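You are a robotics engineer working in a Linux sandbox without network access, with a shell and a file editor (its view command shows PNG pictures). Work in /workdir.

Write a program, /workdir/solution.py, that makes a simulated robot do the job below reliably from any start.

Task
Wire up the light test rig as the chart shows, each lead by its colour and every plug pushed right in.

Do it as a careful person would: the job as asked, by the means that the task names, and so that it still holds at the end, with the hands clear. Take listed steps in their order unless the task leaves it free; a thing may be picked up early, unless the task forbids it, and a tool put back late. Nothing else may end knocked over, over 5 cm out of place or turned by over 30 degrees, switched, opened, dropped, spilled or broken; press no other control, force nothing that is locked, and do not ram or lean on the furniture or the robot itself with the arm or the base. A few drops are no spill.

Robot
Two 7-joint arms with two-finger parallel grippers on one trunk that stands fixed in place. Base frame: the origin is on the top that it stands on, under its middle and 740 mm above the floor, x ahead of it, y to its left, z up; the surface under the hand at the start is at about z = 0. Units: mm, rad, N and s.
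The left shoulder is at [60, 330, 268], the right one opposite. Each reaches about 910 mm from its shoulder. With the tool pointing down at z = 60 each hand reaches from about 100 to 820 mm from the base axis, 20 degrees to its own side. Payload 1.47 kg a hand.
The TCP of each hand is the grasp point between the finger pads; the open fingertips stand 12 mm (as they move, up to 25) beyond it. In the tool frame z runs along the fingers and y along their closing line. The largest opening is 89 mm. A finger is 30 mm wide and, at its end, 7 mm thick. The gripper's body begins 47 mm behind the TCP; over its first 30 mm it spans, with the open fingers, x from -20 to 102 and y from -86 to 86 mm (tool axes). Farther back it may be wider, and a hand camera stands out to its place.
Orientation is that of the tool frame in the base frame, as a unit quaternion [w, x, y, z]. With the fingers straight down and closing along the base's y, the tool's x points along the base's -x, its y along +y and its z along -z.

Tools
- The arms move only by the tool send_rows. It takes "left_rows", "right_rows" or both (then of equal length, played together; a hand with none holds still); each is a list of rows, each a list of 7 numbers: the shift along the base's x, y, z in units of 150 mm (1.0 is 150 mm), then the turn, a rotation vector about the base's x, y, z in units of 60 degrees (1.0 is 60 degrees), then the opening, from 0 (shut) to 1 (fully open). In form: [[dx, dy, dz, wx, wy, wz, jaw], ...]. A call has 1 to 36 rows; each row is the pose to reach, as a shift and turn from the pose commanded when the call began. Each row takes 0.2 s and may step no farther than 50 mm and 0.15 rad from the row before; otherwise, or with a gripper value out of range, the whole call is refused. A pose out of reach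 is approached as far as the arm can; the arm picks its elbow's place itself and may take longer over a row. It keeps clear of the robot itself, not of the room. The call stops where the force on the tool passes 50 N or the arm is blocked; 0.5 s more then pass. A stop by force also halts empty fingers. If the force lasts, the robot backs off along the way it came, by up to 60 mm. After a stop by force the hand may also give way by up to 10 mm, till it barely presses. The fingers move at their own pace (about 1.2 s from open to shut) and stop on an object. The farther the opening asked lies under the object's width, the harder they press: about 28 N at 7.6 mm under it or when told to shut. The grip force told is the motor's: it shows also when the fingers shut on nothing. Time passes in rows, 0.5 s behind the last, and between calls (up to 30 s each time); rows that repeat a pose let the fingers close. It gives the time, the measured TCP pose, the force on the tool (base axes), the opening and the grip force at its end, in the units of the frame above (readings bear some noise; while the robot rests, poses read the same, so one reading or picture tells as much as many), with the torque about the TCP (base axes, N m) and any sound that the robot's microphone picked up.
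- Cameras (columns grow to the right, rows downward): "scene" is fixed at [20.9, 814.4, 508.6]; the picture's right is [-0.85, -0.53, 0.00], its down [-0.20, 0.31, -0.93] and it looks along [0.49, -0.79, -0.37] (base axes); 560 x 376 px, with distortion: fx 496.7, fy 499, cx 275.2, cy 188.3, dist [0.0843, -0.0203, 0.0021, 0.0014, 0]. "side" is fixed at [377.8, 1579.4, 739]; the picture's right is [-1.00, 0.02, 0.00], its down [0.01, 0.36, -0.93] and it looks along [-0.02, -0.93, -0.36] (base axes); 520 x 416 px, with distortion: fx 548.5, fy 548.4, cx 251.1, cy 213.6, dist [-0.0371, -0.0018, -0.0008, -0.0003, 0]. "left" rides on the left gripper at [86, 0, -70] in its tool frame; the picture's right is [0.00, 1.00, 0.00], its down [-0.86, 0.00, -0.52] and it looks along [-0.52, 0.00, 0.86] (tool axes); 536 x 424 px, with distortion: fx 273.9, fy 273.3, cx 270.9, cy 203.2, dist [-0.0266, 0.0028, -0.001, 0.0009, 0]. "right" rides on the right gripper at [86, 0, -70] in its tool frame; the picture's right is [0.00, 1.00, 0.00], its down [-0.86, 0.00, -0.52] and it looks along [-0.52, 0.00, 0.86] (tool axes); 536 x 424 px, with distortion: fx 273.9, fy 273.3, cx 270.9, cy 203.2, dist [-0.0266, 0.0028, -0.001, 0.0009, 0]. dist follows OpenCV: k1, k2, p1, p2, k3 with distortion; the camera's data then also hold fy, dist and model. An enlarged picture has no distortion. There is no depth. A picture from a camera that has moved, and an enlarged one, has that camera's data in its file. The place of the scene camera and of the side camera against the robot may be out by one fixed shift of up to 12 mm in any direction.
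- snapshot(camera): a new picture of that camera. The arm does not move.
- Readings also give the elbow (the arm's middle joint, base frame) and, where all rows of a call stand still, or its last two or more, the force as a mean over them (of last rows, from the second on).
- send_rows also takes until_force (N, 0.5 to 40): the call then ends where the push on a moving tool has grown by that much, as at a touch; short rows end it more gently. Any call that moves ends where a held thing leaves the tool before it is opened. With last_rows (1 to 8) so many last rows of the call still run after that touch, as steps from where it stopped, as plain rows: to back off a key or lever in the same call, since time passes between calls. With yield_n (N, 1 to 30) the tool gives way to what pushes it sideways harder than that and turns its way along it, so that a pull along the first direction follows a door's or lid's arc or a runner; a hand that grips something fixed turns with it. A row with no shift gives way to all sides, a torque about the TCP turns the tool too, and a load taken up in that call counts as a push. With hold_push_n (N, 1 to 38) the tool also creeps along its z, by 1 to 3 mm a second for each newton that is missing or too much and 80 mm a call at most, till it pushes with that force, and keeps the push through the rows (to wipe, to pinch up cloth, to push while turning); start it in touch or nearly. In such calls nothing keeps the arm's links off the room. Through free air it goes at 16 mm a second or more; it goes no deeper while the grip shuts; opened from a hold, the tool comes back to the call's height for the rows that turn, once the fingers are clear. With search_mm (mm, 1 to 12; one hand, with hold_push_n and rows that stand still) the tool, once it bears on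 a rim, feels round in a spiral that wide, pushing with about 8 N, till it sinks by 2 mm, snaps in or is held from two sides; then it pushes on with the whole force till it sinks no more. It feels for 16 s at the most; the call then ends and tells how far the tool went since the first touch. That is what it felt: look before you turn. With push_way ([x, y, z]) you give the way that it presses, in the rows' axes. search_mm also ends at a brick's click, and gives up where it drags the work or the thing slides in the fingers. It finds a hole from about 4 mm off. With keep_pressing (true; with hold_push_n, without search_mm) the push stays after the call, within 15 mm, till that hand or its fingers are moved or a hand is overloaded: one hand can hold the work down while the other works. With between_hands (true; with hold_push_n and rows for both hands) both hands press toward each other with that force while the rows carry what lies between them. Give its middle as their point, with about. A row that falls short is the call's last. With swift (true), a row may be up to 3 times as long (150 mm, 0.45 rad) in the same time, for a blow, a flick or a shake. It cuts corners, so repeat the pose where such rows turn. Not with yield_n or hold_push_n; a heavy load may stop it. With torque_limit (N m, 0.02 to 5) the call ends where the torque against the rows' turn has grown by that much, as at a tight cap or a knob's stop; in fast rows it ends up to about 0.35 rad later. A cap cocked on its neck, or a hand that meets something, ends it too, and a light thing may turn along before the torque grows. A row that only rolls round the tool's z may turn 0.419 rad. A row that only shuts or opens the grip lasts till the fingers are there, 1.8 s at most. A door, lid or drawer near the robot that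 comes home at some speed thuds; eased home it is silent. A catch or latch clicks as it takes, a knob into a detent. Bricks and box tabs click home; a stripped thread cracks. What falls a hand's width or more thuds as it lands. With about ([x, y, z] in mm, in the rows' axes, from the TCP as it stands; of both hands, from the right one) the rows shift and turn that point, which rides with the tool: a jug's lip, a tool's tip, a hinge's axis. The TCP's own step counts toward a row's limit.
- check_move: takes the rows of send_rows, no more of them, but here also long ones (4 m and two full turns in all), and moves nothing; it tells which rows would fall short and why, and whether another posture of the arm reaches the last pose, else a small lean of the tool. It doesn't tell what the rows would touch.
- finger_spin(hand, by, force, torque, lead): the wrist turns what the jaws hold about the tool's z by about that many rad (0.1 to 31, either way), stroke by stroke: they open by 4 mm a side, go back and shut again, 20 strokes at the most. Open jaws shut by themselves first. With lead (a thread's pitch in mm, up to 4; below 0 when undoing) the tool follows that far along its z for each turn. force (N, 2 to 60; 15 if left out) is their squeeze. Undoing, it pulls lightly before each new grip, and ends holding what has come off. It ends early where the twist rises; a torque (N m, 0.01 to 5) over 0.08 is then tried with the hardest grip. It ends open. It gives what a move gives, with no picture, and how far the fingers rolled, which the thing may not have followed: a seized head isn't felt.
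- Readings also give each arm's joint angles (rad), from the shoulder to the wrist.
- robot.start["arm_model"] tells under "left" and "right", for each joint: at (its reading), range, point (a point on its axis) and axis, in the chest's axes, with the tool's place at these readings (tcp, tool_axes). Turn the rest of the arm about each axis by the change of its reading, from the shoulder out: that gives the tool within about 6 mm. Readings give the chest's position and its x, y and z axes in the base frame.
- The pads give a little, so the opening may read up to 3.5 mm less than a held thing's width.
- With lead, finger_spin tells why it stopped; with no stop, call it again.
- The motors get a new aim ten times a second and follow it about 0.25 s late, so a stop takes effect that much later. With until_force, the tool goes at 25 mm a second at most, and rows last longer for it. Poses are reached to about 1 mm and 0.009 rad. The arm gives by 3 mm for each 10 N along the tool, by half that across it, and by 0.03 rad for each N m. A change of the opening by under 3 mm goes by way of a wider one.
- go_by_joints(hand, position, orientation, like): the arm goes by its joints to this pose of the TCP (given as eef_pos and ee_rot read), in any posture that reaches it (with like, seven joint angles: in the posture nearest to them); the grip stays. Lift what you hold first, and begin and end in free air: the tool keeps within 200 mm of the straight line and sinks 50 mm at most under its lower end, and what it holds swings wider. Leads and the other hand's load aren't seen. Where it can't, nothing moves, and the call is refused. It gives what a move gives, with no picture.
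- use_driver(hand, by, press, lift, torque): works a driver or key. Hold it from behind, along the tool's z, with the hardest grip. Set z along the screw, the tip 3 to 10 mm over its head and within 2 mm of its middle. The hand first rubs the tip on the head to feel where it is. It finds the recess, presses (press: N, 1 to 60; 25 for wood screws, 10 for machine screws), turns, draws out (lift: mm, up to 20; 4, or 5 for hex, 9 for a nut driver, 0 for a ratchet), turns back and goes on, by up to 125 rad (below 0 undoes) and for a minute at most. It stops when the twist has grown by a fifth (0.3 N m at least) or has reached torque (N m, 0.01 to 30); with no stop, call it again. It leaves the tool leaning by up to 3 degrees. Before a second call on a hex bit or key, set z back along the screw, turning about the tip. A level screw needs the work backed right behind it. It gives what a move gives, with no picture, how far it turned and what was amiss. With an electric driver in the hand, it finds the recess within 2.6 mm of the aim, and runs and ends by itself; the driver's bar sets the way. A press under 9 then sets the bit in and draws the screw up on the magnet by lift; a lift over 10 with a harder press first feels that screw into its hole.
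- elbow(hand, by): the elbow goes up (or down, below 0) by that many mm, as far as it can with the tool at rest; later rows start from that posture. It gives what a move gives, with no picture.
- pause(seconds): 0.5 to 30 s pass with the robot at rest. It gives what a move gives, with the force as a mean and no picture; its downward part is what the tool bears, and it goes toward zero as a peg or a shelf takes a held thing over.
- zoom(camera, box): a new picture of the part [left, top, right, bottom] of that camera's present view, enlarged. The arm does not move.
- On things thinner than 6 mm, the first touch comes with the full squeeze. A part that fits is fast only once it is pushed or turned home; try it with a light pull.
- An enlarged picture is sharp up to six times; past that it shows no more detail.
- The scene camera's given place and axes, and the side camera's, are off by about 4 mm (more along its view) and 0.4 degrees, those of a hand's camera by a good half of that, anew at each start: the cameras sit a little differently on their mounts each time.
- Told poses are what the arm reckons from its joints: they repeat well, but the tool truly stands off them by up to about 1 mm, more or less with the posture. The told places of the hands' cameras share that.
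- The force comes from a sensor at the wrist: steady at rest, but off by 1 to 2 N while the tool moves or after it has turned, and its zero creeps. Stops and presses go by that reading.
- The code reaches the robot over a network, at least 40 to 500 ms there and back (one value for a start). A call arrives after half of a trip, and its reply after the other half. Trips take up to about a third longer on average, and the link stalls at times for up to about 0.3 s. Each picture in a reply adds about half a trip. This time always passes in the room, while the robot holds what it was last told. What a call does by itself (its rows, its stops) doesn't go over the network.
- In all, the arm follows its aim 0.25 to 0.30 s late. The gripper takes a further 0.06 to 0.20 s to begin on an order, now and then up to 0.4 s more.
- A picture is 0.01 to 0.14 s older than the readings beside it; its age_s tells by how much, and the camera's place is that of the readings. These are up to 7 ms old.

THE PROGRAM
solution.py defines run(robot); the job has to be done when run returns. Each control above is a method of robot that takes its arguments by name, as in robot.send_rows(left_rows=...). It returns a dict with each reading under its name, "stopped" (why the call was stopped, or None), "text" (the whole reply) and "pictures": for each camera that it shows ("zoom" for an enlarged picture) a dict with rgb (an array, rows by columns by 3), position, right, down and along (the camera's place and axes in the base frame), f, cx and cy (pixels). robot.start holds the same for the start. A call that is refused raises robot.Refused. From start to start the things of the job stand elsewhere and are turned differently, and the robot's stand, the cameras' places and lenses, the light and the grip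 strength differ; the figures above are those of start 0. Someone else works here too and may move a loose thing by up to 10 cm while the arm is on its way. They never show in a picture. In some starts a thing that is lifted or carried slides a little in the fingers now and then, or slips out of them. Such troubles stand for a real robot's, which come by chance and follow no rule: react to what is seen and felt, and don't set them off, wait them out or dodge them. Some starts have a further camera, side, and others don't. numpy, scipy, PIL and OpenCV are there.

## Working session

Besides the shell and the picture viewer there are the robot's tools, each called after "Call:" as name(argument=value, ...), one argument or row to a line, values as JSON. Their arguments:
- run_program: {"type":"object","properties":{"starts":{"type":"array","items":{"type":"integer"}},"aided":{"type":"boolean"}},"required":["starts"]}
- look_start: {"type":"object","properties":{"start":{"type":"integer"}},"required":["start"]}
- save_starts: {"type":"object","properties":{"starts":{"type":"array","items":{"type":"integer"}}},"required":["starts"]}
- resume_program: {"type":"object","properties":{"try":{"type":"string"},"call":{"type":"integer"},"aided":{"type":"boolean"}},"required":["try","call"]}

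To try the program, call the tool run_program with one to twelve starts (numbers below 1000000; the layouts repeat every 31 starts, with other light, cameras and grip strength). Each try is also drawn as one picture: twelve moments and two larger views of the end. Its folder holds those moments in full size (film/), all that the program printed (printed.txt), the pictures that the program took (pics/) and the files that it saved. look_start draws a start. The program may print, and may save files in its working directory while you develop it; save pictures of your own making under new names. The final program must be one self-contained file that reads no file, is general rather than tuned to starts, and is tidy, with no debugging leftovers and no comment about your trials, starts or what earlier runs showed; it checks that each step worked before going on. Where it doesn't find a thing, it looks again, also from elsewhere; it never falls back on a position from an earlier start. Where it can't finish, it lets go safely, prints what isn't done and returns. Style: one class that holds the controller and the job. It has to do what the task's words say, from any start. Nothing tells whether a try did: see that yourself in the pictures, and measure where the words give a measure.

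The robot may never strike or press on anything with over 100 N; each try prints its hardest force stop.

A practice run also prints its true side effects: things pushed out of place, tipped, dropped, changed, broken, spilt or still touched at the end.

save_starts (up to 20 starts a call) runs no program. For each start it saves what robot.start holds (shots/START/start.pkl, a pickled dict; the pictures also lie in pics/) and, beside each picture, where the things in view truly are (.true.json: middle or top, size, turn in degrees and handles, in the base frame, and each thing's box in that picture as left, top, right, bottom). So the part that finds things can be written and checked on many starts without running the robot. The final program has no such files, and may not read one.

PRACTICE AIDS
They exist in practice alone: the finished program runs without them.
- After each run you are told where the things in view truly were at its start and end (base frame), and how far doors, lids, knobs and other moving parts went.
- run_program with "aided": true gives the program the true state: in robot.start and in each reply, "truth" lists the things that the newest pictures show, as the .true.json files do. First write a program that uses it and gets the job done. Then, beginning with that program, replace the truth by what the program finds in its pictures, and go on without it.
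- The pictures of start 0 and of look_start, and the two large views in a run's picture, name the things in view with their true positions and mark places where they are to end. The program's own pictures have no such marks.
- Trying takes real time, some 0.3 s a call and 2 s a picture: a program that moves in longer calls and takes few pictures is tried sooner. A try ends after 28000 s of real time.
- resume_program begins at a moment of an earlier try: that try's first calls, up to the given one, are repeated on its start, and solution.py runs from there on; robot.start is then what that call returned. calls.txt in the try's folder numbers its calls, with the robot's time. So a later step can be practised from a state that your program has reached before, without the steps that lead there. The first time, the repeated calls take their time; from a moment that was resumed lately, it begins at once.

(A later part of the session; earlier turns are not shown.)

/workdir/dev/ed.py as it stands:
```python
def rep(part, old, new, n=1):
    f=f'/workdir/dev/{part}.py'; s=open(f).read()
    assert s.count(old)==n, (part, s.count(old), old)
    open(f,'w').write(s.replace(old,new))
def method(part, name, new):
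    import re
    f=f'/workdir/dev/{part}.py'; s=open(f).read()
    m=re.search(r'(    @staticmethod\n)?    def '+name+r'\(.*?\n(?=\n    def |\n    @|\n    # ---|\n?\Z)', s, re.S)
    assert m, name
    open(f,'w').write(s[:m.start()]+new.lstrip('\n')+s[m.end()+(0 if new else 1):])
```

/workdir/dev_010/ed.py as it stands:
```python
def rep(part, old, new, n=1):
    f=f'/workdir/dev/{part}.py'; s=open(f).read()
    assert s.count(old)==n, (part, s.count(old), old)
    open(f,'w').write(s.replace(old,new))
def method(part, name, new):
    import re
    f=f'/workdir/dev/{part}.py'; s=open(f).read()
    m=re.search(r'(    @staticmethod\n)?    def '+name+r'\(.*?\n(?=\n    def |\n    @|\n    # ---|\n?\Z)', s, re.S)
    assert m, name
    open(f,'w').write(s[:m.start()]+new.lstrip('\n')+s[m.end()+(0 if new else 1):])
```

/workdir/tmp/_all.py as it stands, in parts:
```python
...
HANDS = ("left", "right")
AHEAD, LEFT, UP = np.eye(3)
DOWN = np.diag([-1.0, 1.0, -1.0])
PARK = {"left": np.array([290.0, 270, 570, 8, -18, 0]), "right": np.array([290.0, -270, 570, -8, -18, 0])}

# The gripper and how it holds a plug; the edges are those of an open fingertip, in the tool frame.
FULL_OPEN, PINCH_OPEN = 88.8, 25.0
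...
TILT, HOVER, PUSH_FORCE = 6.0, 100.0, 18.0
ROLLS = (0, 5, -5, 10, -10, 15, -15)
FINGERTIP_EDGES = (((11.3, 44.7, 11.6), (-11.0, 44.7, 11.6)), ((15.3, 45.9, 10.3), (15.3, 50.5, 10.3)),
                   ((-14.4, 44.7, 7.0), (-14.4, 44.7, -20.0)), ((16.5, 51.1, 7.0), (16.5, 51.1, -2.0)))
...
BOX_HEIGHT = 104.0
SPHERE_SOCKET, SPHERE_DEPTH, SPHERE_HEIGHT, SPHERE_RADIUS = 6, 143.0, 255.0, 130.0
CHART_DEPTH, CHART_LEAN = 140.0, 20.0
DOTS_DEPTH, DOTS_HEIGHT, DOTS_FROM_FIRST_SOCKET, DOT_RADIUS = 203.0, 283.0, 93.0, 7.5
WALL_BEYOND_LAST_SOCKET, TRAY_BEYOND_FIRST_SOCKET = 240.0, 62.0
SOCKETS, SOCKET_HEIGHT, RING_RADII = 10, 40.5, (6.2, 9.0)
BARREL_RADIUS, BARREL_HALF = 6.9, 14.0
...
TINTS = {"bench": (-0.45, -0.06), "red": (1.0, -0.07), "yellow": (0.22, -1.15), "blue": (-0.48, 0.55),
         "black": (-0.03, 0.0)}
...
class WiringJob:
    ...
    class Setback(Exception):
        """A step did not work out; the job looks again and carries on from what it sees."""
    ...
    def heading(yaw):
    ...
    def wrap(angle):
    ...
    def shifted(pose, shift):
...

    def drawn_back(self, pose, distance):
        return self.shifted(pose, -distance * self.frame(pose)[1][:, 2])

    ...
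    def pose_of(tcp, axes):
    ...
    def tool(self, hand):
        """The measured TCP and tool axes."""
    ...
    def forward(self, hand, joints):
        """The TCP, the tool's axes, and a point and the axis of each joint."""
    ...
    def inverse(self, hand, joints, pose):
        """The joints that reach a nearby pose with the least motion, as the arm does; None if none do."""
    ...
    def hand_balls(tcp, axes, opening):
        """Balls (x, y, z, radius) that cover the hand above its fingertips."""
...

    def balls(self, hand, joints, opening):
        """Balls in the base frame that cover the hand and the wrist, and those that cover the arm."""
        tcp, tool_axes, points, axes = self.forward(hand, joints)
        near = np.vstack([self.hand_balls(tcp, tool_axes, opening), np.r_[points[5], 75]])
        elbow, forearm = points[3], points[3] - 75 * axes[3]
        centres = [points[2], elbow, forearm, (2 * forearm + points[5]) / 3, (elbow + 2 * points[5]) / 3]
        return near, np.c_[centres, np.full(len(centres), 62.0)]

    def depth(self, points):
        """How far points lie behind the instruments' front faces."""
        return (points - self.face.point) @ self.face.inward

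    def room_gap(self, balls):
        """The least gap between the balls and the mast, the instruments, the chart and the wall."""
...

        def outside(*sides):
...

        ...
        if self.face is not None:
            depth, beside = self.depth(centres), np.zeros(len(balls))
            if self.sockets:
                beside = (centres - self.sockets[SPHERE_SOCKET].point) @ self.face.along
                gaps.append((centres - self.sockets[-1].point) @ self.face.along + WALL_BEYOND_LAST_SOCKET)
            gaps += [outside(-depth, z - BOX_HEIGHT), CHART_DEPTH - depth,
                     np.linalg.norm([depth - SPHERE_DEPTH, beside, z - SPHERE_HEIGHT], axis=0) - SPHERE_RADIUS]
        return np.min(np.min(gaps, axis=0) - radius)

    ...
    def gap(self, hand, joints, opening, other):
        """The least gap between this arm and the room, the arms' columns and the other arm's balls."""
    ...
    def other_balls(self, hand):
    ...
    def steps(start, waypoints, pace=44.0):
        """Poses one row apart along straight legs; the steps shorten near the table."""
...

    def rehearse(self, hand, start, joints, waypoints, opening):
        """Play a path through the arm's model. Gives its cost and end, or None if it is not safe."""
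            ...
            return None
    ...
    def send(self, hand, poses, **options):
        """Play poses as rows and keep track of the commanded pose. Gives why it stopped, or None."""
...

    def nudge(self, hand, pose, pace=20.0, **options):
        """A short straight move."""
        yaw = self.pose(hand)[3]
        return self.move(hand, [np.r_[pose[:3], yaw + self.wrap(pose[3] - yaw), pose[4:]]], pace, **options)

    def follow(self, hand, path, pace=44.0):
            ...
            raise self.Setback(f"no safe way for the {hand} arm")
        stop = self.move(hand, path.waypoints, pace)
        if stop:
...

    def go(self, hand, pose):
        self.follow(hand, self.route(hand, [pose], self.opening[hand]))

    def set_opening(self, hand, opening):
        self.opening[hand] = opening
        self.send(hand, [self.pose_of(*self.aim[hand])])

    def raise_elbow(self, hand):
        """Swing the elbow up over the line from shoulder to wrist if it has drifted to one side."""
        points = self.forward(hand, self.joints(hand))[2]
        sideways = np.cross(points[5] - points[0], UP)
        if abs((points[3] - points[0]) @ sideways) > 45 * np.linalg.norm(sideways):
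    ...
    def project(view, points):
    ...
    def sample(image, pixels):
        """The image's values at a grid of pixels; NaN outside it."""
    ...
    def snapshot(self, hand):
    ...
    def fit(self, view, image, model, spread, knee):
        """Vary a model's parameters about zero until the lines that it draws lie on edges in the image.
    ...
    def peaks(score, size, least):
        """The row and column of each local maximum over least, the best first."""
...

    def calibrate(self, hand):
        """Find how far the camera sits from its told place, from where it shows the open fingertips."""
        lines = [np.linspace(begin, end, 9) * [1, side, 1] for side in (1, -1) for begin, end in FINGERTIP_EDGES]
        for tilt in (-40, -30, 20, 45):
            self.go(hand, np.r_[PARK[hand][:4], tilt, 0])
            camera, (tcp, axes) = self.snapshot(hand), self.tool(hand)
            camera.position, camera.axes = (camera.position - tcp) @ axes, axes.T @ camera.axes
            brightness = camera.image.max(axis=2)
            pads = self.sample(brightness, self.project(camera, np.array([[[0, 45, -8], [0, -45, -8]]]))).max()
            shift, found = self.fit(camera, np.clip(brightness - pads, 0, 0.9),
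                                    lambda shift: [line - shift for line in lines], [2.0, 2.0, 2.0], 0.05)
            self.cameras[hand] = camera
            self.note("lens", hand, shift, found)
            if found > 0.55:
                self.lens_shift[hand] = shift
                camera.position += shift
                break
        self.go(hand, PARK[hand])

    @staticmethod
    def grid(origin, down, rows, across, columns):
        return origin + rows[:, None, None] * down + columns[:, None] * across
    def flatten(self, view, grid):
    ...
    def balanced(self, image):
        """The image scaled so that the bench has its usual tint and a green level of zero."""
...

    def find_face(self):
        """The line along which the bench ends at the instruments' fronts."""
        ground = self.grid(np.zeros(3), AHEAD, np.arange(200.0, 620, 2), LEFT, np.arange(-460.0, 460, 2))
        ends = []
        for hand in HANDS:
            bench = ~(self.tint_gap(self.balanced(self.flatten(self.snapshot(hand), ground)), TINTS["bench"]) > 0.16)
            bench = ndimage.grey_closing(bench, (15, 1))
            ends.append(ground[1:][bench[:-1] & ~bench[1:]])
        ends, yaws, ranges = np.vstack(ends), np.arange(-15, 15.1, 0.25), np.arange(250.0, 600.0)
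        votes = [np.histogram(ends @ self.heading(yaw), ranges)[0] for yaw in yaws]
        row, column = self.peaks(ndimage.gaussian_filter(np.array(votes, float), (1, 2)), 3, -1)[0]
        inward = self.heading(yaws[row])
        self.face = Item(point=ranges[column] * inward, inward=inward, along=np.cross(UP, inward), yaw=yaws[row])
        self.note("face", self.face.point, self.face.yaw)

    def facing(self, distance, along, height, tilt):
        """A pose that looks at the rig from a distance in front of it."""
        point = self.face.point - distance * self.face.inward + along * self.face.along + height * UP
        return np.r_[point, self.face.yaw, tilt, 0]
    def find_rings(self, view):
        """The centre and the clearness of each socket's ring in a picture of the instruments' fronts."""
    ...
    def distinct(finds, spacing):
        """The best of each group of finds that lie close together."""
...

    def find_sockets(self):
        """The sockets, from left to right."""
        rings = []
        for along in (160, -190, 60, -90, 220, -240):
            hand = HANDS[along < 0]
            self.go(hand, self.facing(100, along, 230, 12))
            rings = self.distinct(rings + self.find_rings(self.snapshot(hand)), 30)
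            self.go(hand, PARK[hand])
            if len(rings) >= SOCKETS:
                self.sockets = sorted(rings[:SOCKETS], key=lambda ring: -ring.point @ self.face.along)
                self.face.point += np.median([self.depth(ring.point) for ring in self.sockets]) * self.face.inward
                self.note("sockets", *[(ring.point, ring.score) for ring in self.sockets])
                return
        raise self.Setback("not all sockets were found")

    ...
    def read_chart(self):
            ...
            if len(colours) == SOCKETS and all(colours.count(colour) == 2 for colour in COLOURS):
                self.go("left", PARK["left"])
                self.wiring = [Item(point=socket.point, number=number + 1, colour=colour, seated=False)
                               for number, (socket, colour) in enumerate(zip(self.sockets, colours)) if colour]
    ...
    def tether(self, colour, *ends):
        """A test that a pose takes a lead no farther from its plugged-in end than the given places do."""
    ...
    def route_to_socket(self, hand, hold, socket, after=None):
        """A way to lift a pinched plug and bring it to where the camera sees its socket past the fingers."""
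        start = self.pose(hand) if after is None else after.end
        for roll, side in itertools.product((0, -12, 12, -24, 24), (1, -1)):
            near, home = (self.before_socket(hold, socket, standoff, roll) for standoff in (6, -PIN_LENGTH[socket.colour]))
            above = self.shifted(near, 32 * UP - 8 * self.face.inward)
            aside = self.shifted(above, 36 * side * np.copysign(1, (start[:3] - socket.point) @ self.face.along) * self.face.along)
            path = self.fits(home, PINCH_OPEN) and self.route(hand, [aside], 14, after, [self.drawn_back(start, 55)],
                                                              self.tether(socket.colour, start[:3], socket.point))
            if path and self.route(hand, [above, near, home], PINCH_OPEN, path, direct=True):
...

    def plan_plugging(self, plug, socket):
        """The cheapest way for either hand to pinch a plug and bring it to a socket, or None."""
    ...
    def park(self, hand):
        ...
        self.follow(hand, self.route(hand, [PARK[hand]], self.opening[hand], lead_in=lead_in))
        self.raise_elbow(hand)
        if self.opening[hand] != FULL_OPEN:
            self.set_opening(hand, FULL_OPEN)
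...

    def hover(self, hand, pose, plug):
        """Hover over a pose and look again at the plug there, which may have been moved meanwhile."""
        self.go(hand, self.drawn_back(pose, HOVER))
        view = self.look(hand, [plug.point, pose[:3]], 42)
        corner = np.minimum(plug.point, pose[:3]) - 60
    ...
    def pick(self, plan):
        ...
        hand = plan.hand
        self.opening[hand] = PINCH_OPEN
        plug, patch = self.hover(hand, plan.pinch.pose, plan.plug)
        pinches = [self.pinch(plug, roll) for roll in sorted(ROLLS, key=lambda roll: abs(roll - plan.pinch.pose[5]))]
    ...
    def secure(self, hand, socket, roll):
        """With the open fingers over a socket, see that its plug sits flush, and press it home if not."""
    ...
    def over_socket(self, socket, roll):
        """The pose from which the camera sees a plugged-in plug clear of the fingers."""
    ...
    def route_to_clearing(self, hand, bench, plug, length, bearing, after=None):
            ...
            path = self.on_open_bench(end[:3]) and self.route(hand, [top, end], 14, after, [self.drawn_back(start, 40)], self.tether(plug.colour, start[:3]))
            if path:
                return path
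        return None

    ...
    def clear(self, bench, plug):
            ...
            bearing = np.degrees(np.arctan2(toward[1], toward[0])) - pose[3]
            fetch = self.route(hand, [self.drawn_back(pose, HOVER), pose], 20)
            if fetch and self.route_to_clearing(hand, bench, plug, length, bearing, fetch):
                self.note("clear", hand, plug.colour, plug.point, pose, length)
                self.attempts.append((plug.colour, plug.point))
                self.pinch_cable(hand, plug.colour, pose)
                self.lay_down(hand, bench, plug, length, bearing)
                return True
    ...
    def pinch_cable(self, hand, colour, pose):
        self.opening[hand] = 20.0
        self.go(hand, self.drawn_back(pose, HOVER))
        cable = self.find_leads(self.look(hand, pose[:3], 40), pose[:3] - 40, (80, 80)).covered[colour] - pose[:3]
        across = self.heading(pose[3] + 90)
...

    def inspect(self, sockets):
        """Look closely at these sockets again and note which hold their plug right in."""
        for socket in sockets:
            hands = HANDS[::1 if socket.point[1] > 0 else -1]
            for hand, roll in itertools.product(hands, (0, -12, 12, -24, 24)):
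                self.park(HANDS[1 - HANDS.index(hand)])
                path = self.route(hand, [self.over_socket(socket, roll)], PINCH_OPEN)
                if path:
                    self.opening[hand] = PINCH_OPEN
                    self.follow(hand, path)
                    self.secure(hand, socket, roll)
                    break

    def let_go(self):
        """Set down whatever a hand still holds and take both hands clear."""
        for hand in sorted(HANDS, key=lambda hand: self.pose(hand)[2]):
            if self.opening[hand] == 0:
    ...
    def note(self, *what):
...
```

View /workdir/tmp/m1.png

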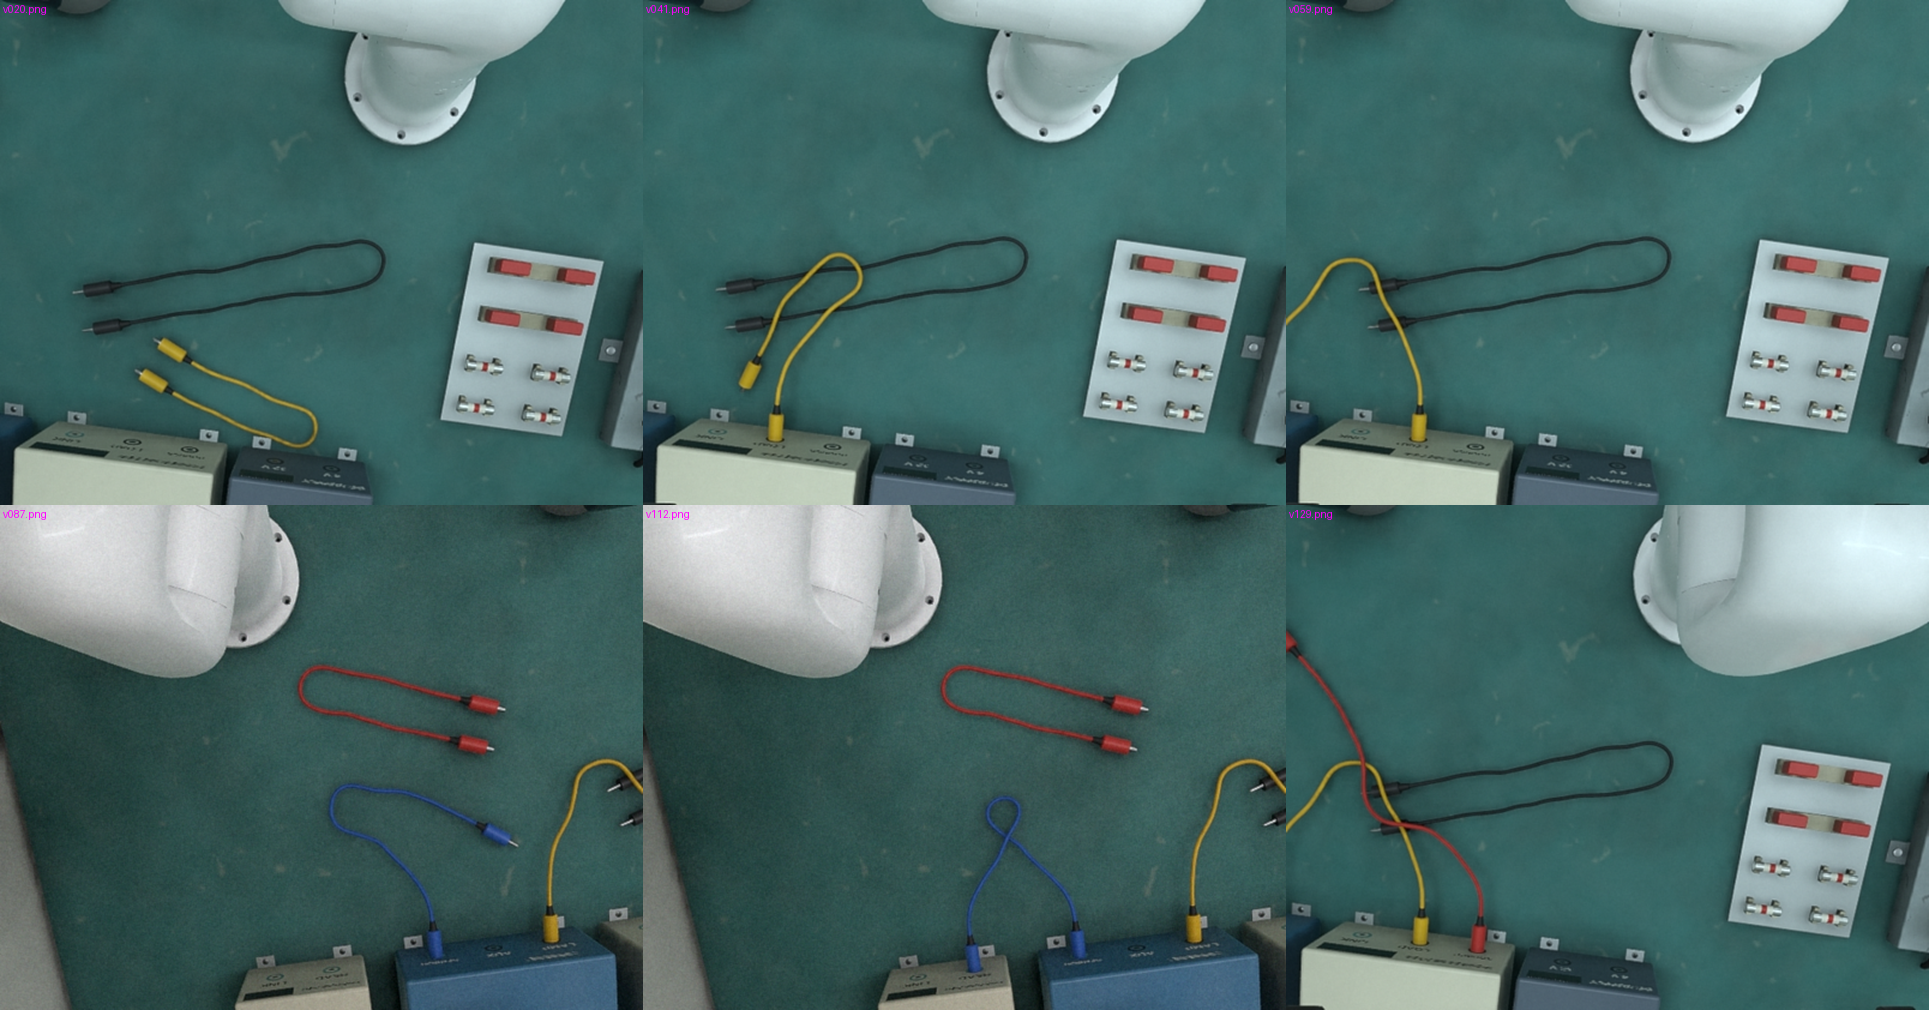

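```bash
cd /workdir && cat > tmp/e1.py <<'EOF'
exec(open('/workdir/dev/ed.py').read())
rep('p1','''PARK = {"left": np.array([290.0, 270, 570, 8, -18, 0]), "right": np.array([290.0, -270, 570, -8, -18, 0])}
''','''
# Joint angles of a raised arm: overlooking the bench, and ready to come down with the elbow on top or to either side.
PARK = np.array([0.12, -0.07, 0.0, 0.93, 0.15, 2.58, -2.76])
READY = np.array([[0.0, -0.1, 0.0, 1.1, 0.0, 2.14, 0.0], [-0.9, -0.25, 0.9, 1.1, 0.0, 2.14, 0.0],
                  [0.9, -0.25, -0.9, 1.1, 0.0, 2.14, 0.0]])
''')
rep('p1','WALL_BEYOND_LAST_SOCKET, TRAY_BEYOND_FIRST_SOCKET = 240.0, 62.0','TRAY_BEYOND_FIRST_SOCKET, LOOP_REACH = 62.0, 215.0')
rep('p1','10, 40.5, (6.2, 9.0)','10, 42.0, (6.25, 9.08)')
method('p1','balls','''
    def balls(self, hand, joints, opening):
        """Balls in the base frame that cover the hand and the wrist, and those that cover the arm."""
        tcp, tool_axes, points, axes = self.forward(hand, joints)
        elbow, wrist = points[3], points[5]
        back, outer = axes[4] * np.sign(axes[4] @ (elbow - wrist)), axes * np.sign(points[0][1])
        near = [(wrist, 50), (wrist + 46 * outer[5], 47), (wrist + 65 * back + 50 * outer[5], 47)]
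        arm = [(wrist + 125 * back + 20 * outer[5], 50), (wrist + 195 * back, 52), (points[2], 58), (elbow, 56),
               (elbow + 65 * outer[3], 56), (elbow - 90 * back + 55 * outer[3], 56), (elbow - 150 * back, 54)]
        near, arm = (np.array([np.append(*ball) for ball in part]) for part in (near, arm))
        return np.vstack([self.hand_balls(tcp, tool_axes, opening), near]), arm
''')
rep('p1','''            depth, beside = self.depth(centres), np.zeros(len(balls))
            if self.sockets:
                beside = (centres - self.sockets[SPHERE_SOCKET].point) @ self.face.along
                gaps.append((centres - self.sockets[-1].point) @ self.face.along + WALL_BEYOND_LAST_SOCKET)
            gaps += [outside(-depth, z - BOX_HEIGHT), CHART_DEPTH - depth,
''','''            depth, along = self.depth(centres), centres @ self.face.along
            beside = along - (self.sockets[SPHERE_SOCKET].point @ self.face.along if self.sockets else along)
            gaps += [outside(-depth, z - BOX_HEIGHT), CHART_DEPTH + 0.3 * (z - BOX_HEIGHT) - depth, along - self.face.wall,
''')
method('p1','rehearse','''
    def rehearse(self, hand, start, joints, waypoints, opening, caution):
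        """Play a path through the arm's model, with wider margins for more caution.
        Gives its cost and end, or None if it is not safe."""
        other, (low, high) = self.other_balls(hand), self.arms[hand].limits
        gaps, cost = [self.gap(hand, joints, opening, other)], 0.0
        least_room = min(0.02 + 0.08 * caution, np.minimum(joints - low, high - joints).min() - 0.01)
        for pose in self.steps(start, waypoints):
            reached = self.inverse(hand, joints, pose)
            if reached is None:
                return None
            room, swing = np.minimum(reached - low, high - reached).min(), np.abs(reached - joints).max()
            gaps.append(self.gap(hand, reached, opening, other))
            if room < least_room or swing > 0.8 - 0.3 * caution or gaps[-1] < min(1.5 + 1.5 * caution, gaps[0] - 1):
                return None
            cost += 1 + 10 * max(swing - 0.25, 0) + 10 * max(0.2 - room, 0) + 0.2 * max(20 - gaps[-1], 0)
            joints = reached
        if min(gaps) < min(7 + 7 * caution, gaps[0] - 2, gaps[-1] - 2):
            return None
        return Item(start=start, waypoints=list(waypoints), end=waypoints[-1], joints=joints, cost=cost)
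''')
method('p1','route','''
    def route(self, hand, goals, opening, after=None, lead_in=(), allowed=None, direct=False, either_way=False):
        """A safe path through lead_in and on through goals, or None if there is none. It begins where the hand is,
        or where the route `after` ends. With either_way the hand may also turn the long way round."""
        start, joints = (self.pose(hand), self.joints(hand)) if after is None else (after.end, after.joints)
        shoulder = self.arms[hand].point[0]
        if not all(self.fits(goal, opening) and np.linalg.norm(self.drawn_back(goal, FLANGE)[:3] - shoulder) < REACH
                   for goal in goals):
            return None
        begin = lead_in[-1] if len(lead_in) else start
        turn = self.wrap(goals[0][3] - begin[3])
        turns = [turn, turn - np.copysign(360, turn)] if either_way else [turn]
        height = max((begin[2] + goals[0][2]) / 2, 150)
        middle = (begin[:2] + goals[0][:2]) / 2
        outward = (middle - shoulder[:2]) / np.linalg.norm(middle - shoulder[:2])
        detours = [None] if direct else [None, middle + 70 * outward, middle - [70, 0], np.array([260.0, 0.0])]
        for turn, detour in itertools.product(turns, detours):
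            ahead = [self.turned(goal, begin[3] + turn - goals[0][3]) for goal in goals]
            via = [] if detour is None else [np.r_[detour, height, begin[3] + turn / 2, (begin + goals[0])[4:] / 2]]
            waypoints = [*lead_in, *via, *ahead]
            if allowed is None or all(allowed(pose) for pose in self.steps(start, waypoints)):
                path = self.rehearse(hand, start, joints, waypoints, opening, caution=after is not None)
                if path is not None:
                    return path
        return None

    def ready_postures(self, hand, pose):
        """Raised postures in line with a pose, from which the arm can come down to it."""
        arm = self.arms[hand]
        way, sense = self.drawn_back(pose, FLANGE)[:3] - arm.point[0], arm.axis[0][2]
        bearing = np.arctan2(way[1], way[0])
        roll = np.radians(self.wrap(180 - sense * (pose[3] - np.degrees(bearing))))
        for posture, roll in itertools.product(READY, [roll] if abs(roll) < 2.6 else np.copysign(2.6, [roll, -roll])):
            joints = posture + [sense * bearing, 0, 0, 0, 0, 0, roll]
            yield Item(joints=joints, end=self.pose_of(*self.forward(hand, joints)[:2]))

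    def can_swing(self, hand, start, end):
        """Whether there is room to turn the joints evenly from one posture to another."""
        other = self.other_balls(hand)
        postures = np.linspace(start, end, int(np.abs(end - start).max() / 0.15) + 2)
        gaps = [self.gap(hand, joints, FULL_OPEN, other) for joints in postures]
        return min(gaps) > min(15, gaps[0] - 2)

    def descents(self, hand, goals, opening):
        """The ways for a raised arm to swing to a ready posture and come down through goals."""
        for ready in self.ready_postures(hand, goals[0]):
            path = self.route(hand, goals, opening, ready)
            if path and self.can_swing(hand, self.joints(hand), ready.joints):
                path.ready = ready.joints
                yield path
''')
rep('p1','''    def drawn_back(self, pose, distance):''','''    @staticmethod
    def turned(pose, turn):
        return pose + [0, 0, 0, turn, 0, 0]

    def drawn_back(self, pose, distance):''')
rep('p1','''# The gripper and how''','''FLANGE, REACH = 266.0, 715.0

# The gripper and how''')
rep('p1','''0.0, 2.14, 0.0]])

FLANGE''','''0.0, 2.14, 0.0]])
FLANGE''')
method('p1','move','''
    def move(self, hand, start, waypoints, pace, **options):
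        """Go through waypoints whose yaw counts on from that of start, a pose near the present one."""
        aim = self.pose_of(*self.aim[hand])
        aim[3] = start[3] + self.wrap(aim[3] - start[3])
        return self.send(hand, self.steps(aim, waypoints, pace), **options)
''')
method('p1','nudge','''
    def nudge(self, hand, pose, pace=20.0, **options):
        """A short straight move."""
        return self.move(hand, pose, [pose], pace, **options)
''')
rep('p1','stop = self.move(hand, path.waypoints, pace)','stop = self.move(hand, path.start, path.waypoints, pace)')
method('p1','raise_elbow','''
    def swing(self, hand, joints):
        """Go to a posture by the joints, in free air."""
        if np.abs(joints - self.joints(hand)).max() < 0.02:
            return
        if not self.can_swing(hand, self.joints(hand), joints):
            raise self.Setback(f"no room to swing the {hand} arm")
        tcp, axes = self.forward(hand, joints)[:2]
        self.state = self.robot.go_by_joints(hand=hand, position=tcp.tolist(), like=joints.tolist(),
                                             orientation=np.roll(Rotation.from_matrix(axes).as_quat(), 1).tolist())
        self.aim[hand] = self.tool(hand) if self.state["stopped"] else (tcp, axes)
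        if self.state["stopped"]:
            raise self.Setback(self.state["stopped"])

    def park(self, hand):
        """Take an empty hand up to where it overlooks the bench."""
        if np.linalg.norm(self.tool(hand)[0] - self.forward(hand, PARK)[0]) < 5:
            return
        pose, opening = self.pose(hand), self.opening[hand]
        if pose[2] < 480:
            lifts = [[self.drawn_back(pose, 50)], [self.shifted(pose, 50 * UP)]] if pose[2] < 70 else [[]]
            exits = [ready.end for ready in self.ready_postures(hand, pose)]
            exits += [self.shifted(pose, shift) for shift in ((-80, 0, 120), (0, 0, 120), (80, 0, 120))]
            paths = (self.route(hand, [end], opening, lead_in=lift) for lift in lifts for end in exits)
            self.follow(hand, next((path for path in paths if path and self.can_swing(hand, path.joints, PARK)), None))
        self.swing(hand, PARK)
''')
method('p1','go','''
    def go(self, hand, pose):
        """Take an empty hand to a pose, by way of a raised posture unless it is low and there is a way across."""
        path = self.pose(hand)[2] < 480 and self.route(hand, [pose], self.opening[hand])
        if not path:
            self.park(hand)
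            path = next(self.descents(hand, [pose], self.opening[hand]), None)
            if path:
                self.swing(hand, path.ready)
        self.follow(hand, path)
''')
method('p4','park','')
method('p2','calibrate','''
    def calibrate(self, hand):
        """Find how far the camera sits from its told place, from where it shows the open fingertips."""
        lines = [np.linspace(begin, end, 9) * [1, side, 1] for side in (1, -1) for begin, end in FINGERTIP_EDGES]
        fits = []
        for nod in (1.0, 0.7, 0.35, 0.0):
            self.swing(hand, PARK - nod * np.eye(7)[5])
            camera, (tcp, axes) = self.snapshot(hand), self.tool(hand)
            camera.position, camera.axes = (camera.position - tcp) @ axes, axes.T @ camera.axes
            brightness = camera.image.max(axis=2)
            pads = self.sample(brightness, self.project(camera, np.array([[[0, 45, -8], [0, -45, -8]]]))).max()
            fits.append(self.fit(camera, np.clip(brightness - pads, 0, 0.9),
                                 lambda shift: [line - shift for line in lines], [2.0, 2.0, 2.0], 0.05))
            self.note("lens", hand, nod, *fits[-1])
            if fits[-1][1] > 0.95:
                break
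        self.lens_shift[hand] = max(fits, key=lambda fit: fit[1])[0]
        camera.position += self.lens_shift[hand]
        self.cameras[hand] = camera
        self.park(hand)
''')
method('p3','find_face','''
    def find_face(self):
        """The line along which the bench ends at the instruments' fronts, and the wall that ends it on the right."""
        ground = self.grid(np.zeros(3), AHEAD, np.arange(200.0, 620, 2), LEFT, np.arange(-760.0, 460, 2))
        ends, seen = [], []
        for hand in HANDS:
            tint_gap = self.tint_gap(self.balanced(self.flatten(self.snapshot(hand), ground)), TINTS["bench"])
            bench = ndimage.grey_closing(~(tint_gap > 0.16), (15, 1))
            ends.append(ground[1:][bench[:-1] & ~bench[1:]])
            seen.append(ground[ndimage.binary_opening(tint_gap < 0.2, iterations=4)])
        ends, yaws, ranges = np.vstack(ends), np.arange(-15, 15.1, 0.25), np.arange(250.0, 600.0)
        votes = [np.histogram(ends @ self.heading(yaw), ranges)[0] for yaw in yaws]
        row, column = self.peaks(ndimage.gaussian_filter(np.array(votes, float), (1, 2)), 3, -1)[0]
        inward, along = self.heading(yaws[row]), self.heading(yaws[row] + 90)
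        self.face = Item(point=ranges[column] * inward, inward=inward, along=along, yaw=yaws[row],
                         wall=np.min(np.vstack(seen) @ along) + 8)
        self.note("face", self.face.point, self.face.yaw, self.face.wall)
''')
method('p3','find_sockets','''
    def find_sockets(self):
        """The sockets, from left to right."""
        rings = []
        for along in (160, -190, 60, -90, 220, -240):
            self.go("left", self.facing(100, along, 230, 8))
            rings = self.distinct(rings + self.find_rings(self.snapshot("left")), 30)
            if len(rings) >= SOCKETS:
                self.sockets = sorted(rings[:SOCKETS], key=lambda ring: -ring.point @ self.face.along)
                self.face.point += np.median([self.depth(ring.point) for ring in self.sockets]) * self.face.inward
                self.note("sockets", *[(ring.point, ring.score) for ring in self.sockets], len(rings))
                return
        raise self.Setback("not all sockets were found")
''')
rep('p3','''                self.go("left", PARK["left"])
''','')
method('p4','plan_plugging','''
    def plans(self, hand, plug, socket):
        """The ways for a hand to pinch a plug and bring it to a socket, the most upright pinch first."""
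        for roll in ROLLS:
            pinch, fetch = self.pinch(plug, roll), None
            for fetch in self.descents(hand, [self.drawn_back(pinch.pose, HOVER), pinch.pose], PINCH_OPEN):
                carry = self.route_to_socket(hand, pinch.hold, socket, fetch)
                if carry:
                    yield Item(hand=hand, plug=plug, socket=socket, pinch=pinch, fetch=fetch,
                               cost=fetch.cost / 3 + carry.cost + 2 * abs(roll))
            if fetch:
                return

    def plan_plugging(self, plug, socket):
        """The cheapest way for either hand to pinch a plug and bring it to a socket, or None."""
        plans = [next(self.plans(hand, plug, socket), None) for hand in HANDS]
        return min(filter(None, plans), key=lambda plan: plan.cost, default=None)
''')
rep('p4','''            aside = self.shifted(above, 36 * side''','''            aside = self.shifted(above, 47 * side''')
rep('p4','''self.tether(socket.colour, start[:3], socket.point))''','''self.tether(socket.colour, start[:3], socket.point), either_way=True)''')
rep('p4','''    def hover(self, hand, pose, plug):
        """Hover over a pose and look again at the plug there, which may have been moved meanwhile."""
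        self.go(hand, self.drawn_back(pose, HOVER))
''','''    def come_over(self, hand, fetch, opening):
        """Follow a descent up to its last leg."""
        self.swing(hand, fetch.ready)
        self.opening[hand] = opening
        self.follow(hand, Item(start=fetch.start, waypoints=fetch.waypoints[:-1]))

    def hover(self, hand, pose, plug):
        """Look again at the plug under the hand, which may have been moved meanwhile."""
''')
rep('p4','''        self.opening[hand] = PINCH_OPEN
        plug, patch =''','''        self.come_over(hand, plan.fetch, PINCH_OPEN)
        plug, patch =''')
rep('p4','''            fetch = self.route(hand, [self.drawn_back(pose, HOVER), pose], 20)
''','''            fetch = next(self.descents(hand, [self.drawn_back(pose, HOVER), pose], 20), None)
''')
rep('p4','''                self.pinch_cable(hand, plug.colour, pose)
''','''                self.come_over(hand, fetch, 20.0)
                self.pinch_cable(hand, plug.colour, pose)
''')
rep('p4','''        self.opening[hand] = 20.0
        self.go(hand, self.drawn_back(pose, HOVER))
''','')
method('p4','inspect','''
    def inspect(self, sockets):
        """Look closely at these sockets again and note which hold their plug right in."""
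        for socket in sockets:
            for hand, roll in itertools.product(HANDS[::1 if socket.point[1] > 0 else -1], SOCKET_ROLLS):
                self.park(HANDS[1 - HANDS.index(hand)])
                goals = [self.over_socket(socket, roll), self.drawn_back(self.over_socket(socket, roll), -40)]
                path = self.pose(hand)[2] < 480 and self.route(hand, goals, PINCH_OPEN)
                if not path:
                    self.park(hand)
                    path = next(self.descents(hand, goals, PINCH_OPEN), None)
                if path:
                    self.come_over(hand, path, PINCH_OPEN)
                    self.secure(hand, socket, roll)
                    break
''')
rep('p4','''        """Follow a descent up to its last leg."""
        self.swing(hand, fetch.ready)
        self.opening[hand] = opening
        self.follow(hand, Item(start=fetch.start, waypoints=fetch.waypoints[:-1]))
''','''        """Follow a path up to its last leg."""
        self.opening[hand] = opening
        self.follow(hand, Item(ready=fetch.ready, start=fetch.start, waypoints=fetch.waypoints[:-1]))
''')
rep('p1','return Item(start=start, waypoints','return Item(ready=None, start=start, waypoints')
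rep('p1','''            if path:
                self.swing(hand, path.ready)
''','')
rep('p1','''        stop = self.move(hand, path.start''','''        if path.ready is not None:
            self.swing(hand, path.ready)
        stop = self.move(hand, path.start''')
rep('p1','''ROLLS = (0, 5, -5, 10, -10, 15, -15)
''','''ROLLS, SOCKET_ROLLS = (0, 5, -5, 10, -10, 15, -15), (0, -12, 12, -24, 24)
''')
rep('p4','itertools.product((0, -12, 12, -24, 24), (1, -1))','itertools.product(SOCKET_ROLLS, (1, -1))')
rep('p4','''                    self.raise_elbow(hand)
''','')
EOF
python3 tmp/e1.py && ls shots/0 shots/0/pics && python3 - <<'EOF'
import json
t=json.load(open('/workdir/shots/0/pics/000_scene.true.json'))
print(json.dumps(t)[:1500])
EOF
```

```text
shots/0:
pics
start.pkl

shots/0/pics:
000_left.json
000_left.png
000_left.true.json
000_right.json
000_right.png
000_right.true.json
000_scene.json
000_scene.png
000_scene.true.json
000_side.json
000_side.png
000_side.true.json
{"time_s": 0.0, "things": [{"name": "red lead", "centre": [250.0, -282.0, 3.0], "corners": [[226.0, -199.0, 7.0], [242.0, -355.0, 2.0], [267.0, -355.0, 2.0], [266.0, -197.0, 7.0]], "top_z": 7.0, "box": [424, 208, 451, 231]}, {"name": "red plug", "centre": [225.0, -178.0, 7.0], "size": [14.0, 14.0, 48.0], "yaw": 2.0, "tilt": 90, "foot_top_z": [0.0, 14.0], "box": [436, 235, 442, 246]}, {"name": "red plug", "centre": [265.0, -176.0, 7.0], "size": [14.0, 14.0, 48.0], "yaw": 3.0, "tilt": 90, "foot_top_z": [0.0, 14.0], "box": [417, 230, 426, 241]}, {"name": "yellow lead", "centre": [316.0, 85.0, 3.0], "corners": [[285.0, 146.0, 2.0], [311.0, -1.0, 7.0], [350.0, 7.0, 7.0], [314.0, 157.0, 2.0]], "top_z": 7.0, "box": [330, 260, 371, 311]}, {"name": "yellow plug", "centre": [315.0, -22.0, 7.0], "size": [14.0,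 14.0, 48.0], "yaw": 10.0, "tilt": 90, "foot_top_z": [0.0, 14.0], "box": [367, 253, 378, 266]}, {"name": "yellow plug", "centre": [354.0, -15.0, 7.0], "size": [14.0, 14.0, 48.0], "yaw": -160.0, "tilt": 90, "foot_top_z": [0.0, 14.0], "box": [348, 249, 358, 262]}, {"name": "blue lead", "centre": [378.0, -256.0, 3.0], "corners": [[359.0, -325.0, 2.0], [391.0, -328.0, 2.0], [402.0, -174.0, 7.0], [362.0, -172.0, 7.0]], "top_z": 7.0, "box": [363, 201, 403, 225]}, {"name": "blue plug", "centre": [363.0, -148.0, 7.0], "size": [14.0, 14.0, 52.0], "yaw": 179.0, "tilt": 90, "foot_top_z": [0.0, 14.0], "box": [368, 224, 379, 234]}, {"name": "blue plug", "centre": [403.0, -150.0, 7.0], "size": [
```

```bash
cd /workdir && cat > tmp/lay.py <<'EOF'
import json,glob,numpy as np
def things(s):
    out=[]
    for k in (s,s+31,s+62):
        for f in glob.glob(f'/workdir/shots/{k}/pics/*.true.json'):
            for t in json.load(open(f))['things']:
                if not any(t['name']==o['name'] and np.linalg.norm(np.subtract(t['centre'],o['centre']))<8 for o in out): out.append(t)
    return out
if __name__=='__main__':
    for s in range(16):
        T=things(s)
        print(s,[(t['name'][:3],*map(int,t['centre'][:2])) for t in T if t['name'].endswith(' plug') and 'link' not in t['name']],[(t['name'][:8],*map(int,t['centre'][:2])) for t in T if 'link' in t['name'] or not t['name'].endswith(('plug','lead'))][:2])
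EOF
python3 tmp/lay.py; ls tmp; grep -l shift tmp/*.py
```

```text
0 [('red', 225, -178), ('red', 265, -176), ('yel', 315, -22), ('yel', 354, -15), ('blu', 363, -148), ('blu', 403, -150), ('bla', 229, -51), ('bla', 266, -36)] [('cartridg', 373, 454), ('cartridg', 328, 454)]
1 [('red', 210, -102), ('red', 248, -116), ('yel', 359, 126), ('yel', 395, 109), ('blu', 345, -99), ('blu', 378, -122), ('bla', 306, 42), ('bla', 344, 54)] [('cartridg', 373, 454), ('cartridg', 328, 454)]
2 [('red', 134, -34), ('red', 174, -28), ('yel', 327, 94), ('yel', 367, 92), ('blu', 369, -78), ('blu', 406, -92), ('bla', 212, -117), ('bla', 252, -119)] [('cartridg', 373, 404), ('cartridg', 328, 404)]
3 [('red', 208, -141), ('red', 246, -128), ('yel', 376, -20), ('yel', 415, -15), ('blu', 312, -178), ('blu', 347, -158), ('bla', 261, 96), ('bla', 300, 106)] []
4 [('red', 336, -36), ('red', 370, -16), ('yel', 312, 102), ('yel', 347, 84), ('blu', 378, -113), ('blu', 414, -96), ('bla', 246, -49), ('bla', 283, -36)] [('cartridg', 373, 454), ('cartridg', 328, 454)]
5 [('red', 137, -53), ('red', 175, -39), ('yel', 263, 89), ('yel', 303, 89), ('blu', 255, -14), ('blu', 291, 4), ('bla', 124, 139), ('bla', 160, 123)] [('cartridg', 273, 504), ('cartridg', 228, 504)]
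6 [('red', 248, -277), ('red', 288, -278), ('yel', 349, -67), ('yel', 387, -56), ('blu', 355, -213), ('blu', 395, -208), ('bla', 227, -106), ('bla', 266, -109)] [('cartridg', 374, 354), ('cartridg', 329, 354)]
7 [('red', 175, -48), ('red', 215, -54), ('yel', 382, 190), ('yel', 420, 176), ('blu', 378, -100), ('blu', 416, -88), ('bla', 315, -22), ('bla', 354, -16)] [('red link', 275, 458), ('cartridg', 328, 454)]
8 [('red', 85, -71), ('red', 125, -66), ('yel', 305, 133), ('yel', 344, 123), ('blu', 268, -151), ('blu', 308, -151), ('bla', 187, 11), ('bla', 221, -10)] [('cartridg', 323, 404), ('cartridg', 278, 404)]
9 [('red', 154, 39), ('red', 189, 58), ('yel', 380, 22), ('yel', 419, 16), ('blu', 271, -44), ('blu', 309, -34), ('bla', 283, 57), ('bla', 322, 49)] [('cartridg', 373, 504), ('cartridg', 328, 504)]
10 [('red', 259, -160), ('red', 297, -172), ('yel', 374, -24), ('yel', 410, -6), ('blu', 275, -56), ('blu', 309, -77), ('bla', 231, 35), ('bla', 270, 27)] [('cartridg', 373, 454), ('cartridg', 328, 454)]
11 [('red', 214, -185), ('red', 254, -189), ('yel', 350, 26), ('yel', 386, 47), ('blu', 374, -176), ('blu', 414, -179), ('bla', 190, 11), ('bla', 227, -9)] [('cartridg', 374, 404), ('cartridg', 329, 404)]
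12 [('red', 302, -7), ('red', 342, -5), ('yel', 388, 102), ('yel', 420, 126), ('blu', 400, -123), ('blu', 440, -118), ('bla', 182, 117), ('bla', 220, 106)] [('cartridg', 373, 454), ('cartridg', 328, 454)]
13 [('red', 195, -235), ('red', 228, -212), ('yel', 295, -57), ('yel', 335, -54), ('blu', 328, -192), ('blu', 362, -171), ('bla', 227, -137), ('bla', 267, -136)] [('cartridg', 323, 404), ('cartridg', 278, 404)]
14 [('red', 168, 44), ('red', 201, 21), ('yel', 360, 131), ('yel', 400, 133), ('blu', 397, -37), ('blu', 434, -23), ('bla', 247, 188), ('bla', 283, 176)] [('cartridg', 373, 554), ('cartridg', 328, 554)]
15 [('red', 93, -73), ('red', 133, -77), ('yel', 255, 7), ('yel', 295, 4), ('blu', 273, -172), ('blu', 313, -179), ('bla', 197, -60), ('bla', 229, -85)] [('cartridg', 273, 454), ('cartridg', 228, 454)]
_all.py
a.png
b.png
c.py
e1.py
exp11.py
g.py
g2.py
g3.py
k.py
lay.py
m1.png
mont.py
t.py
t1.py
t11.py
t2.py
t3.py
t4.py
t5.py
t6.py
tmp/_all.py
tmp/e1.py
tmp/t1.py
tmp/t4.py
```

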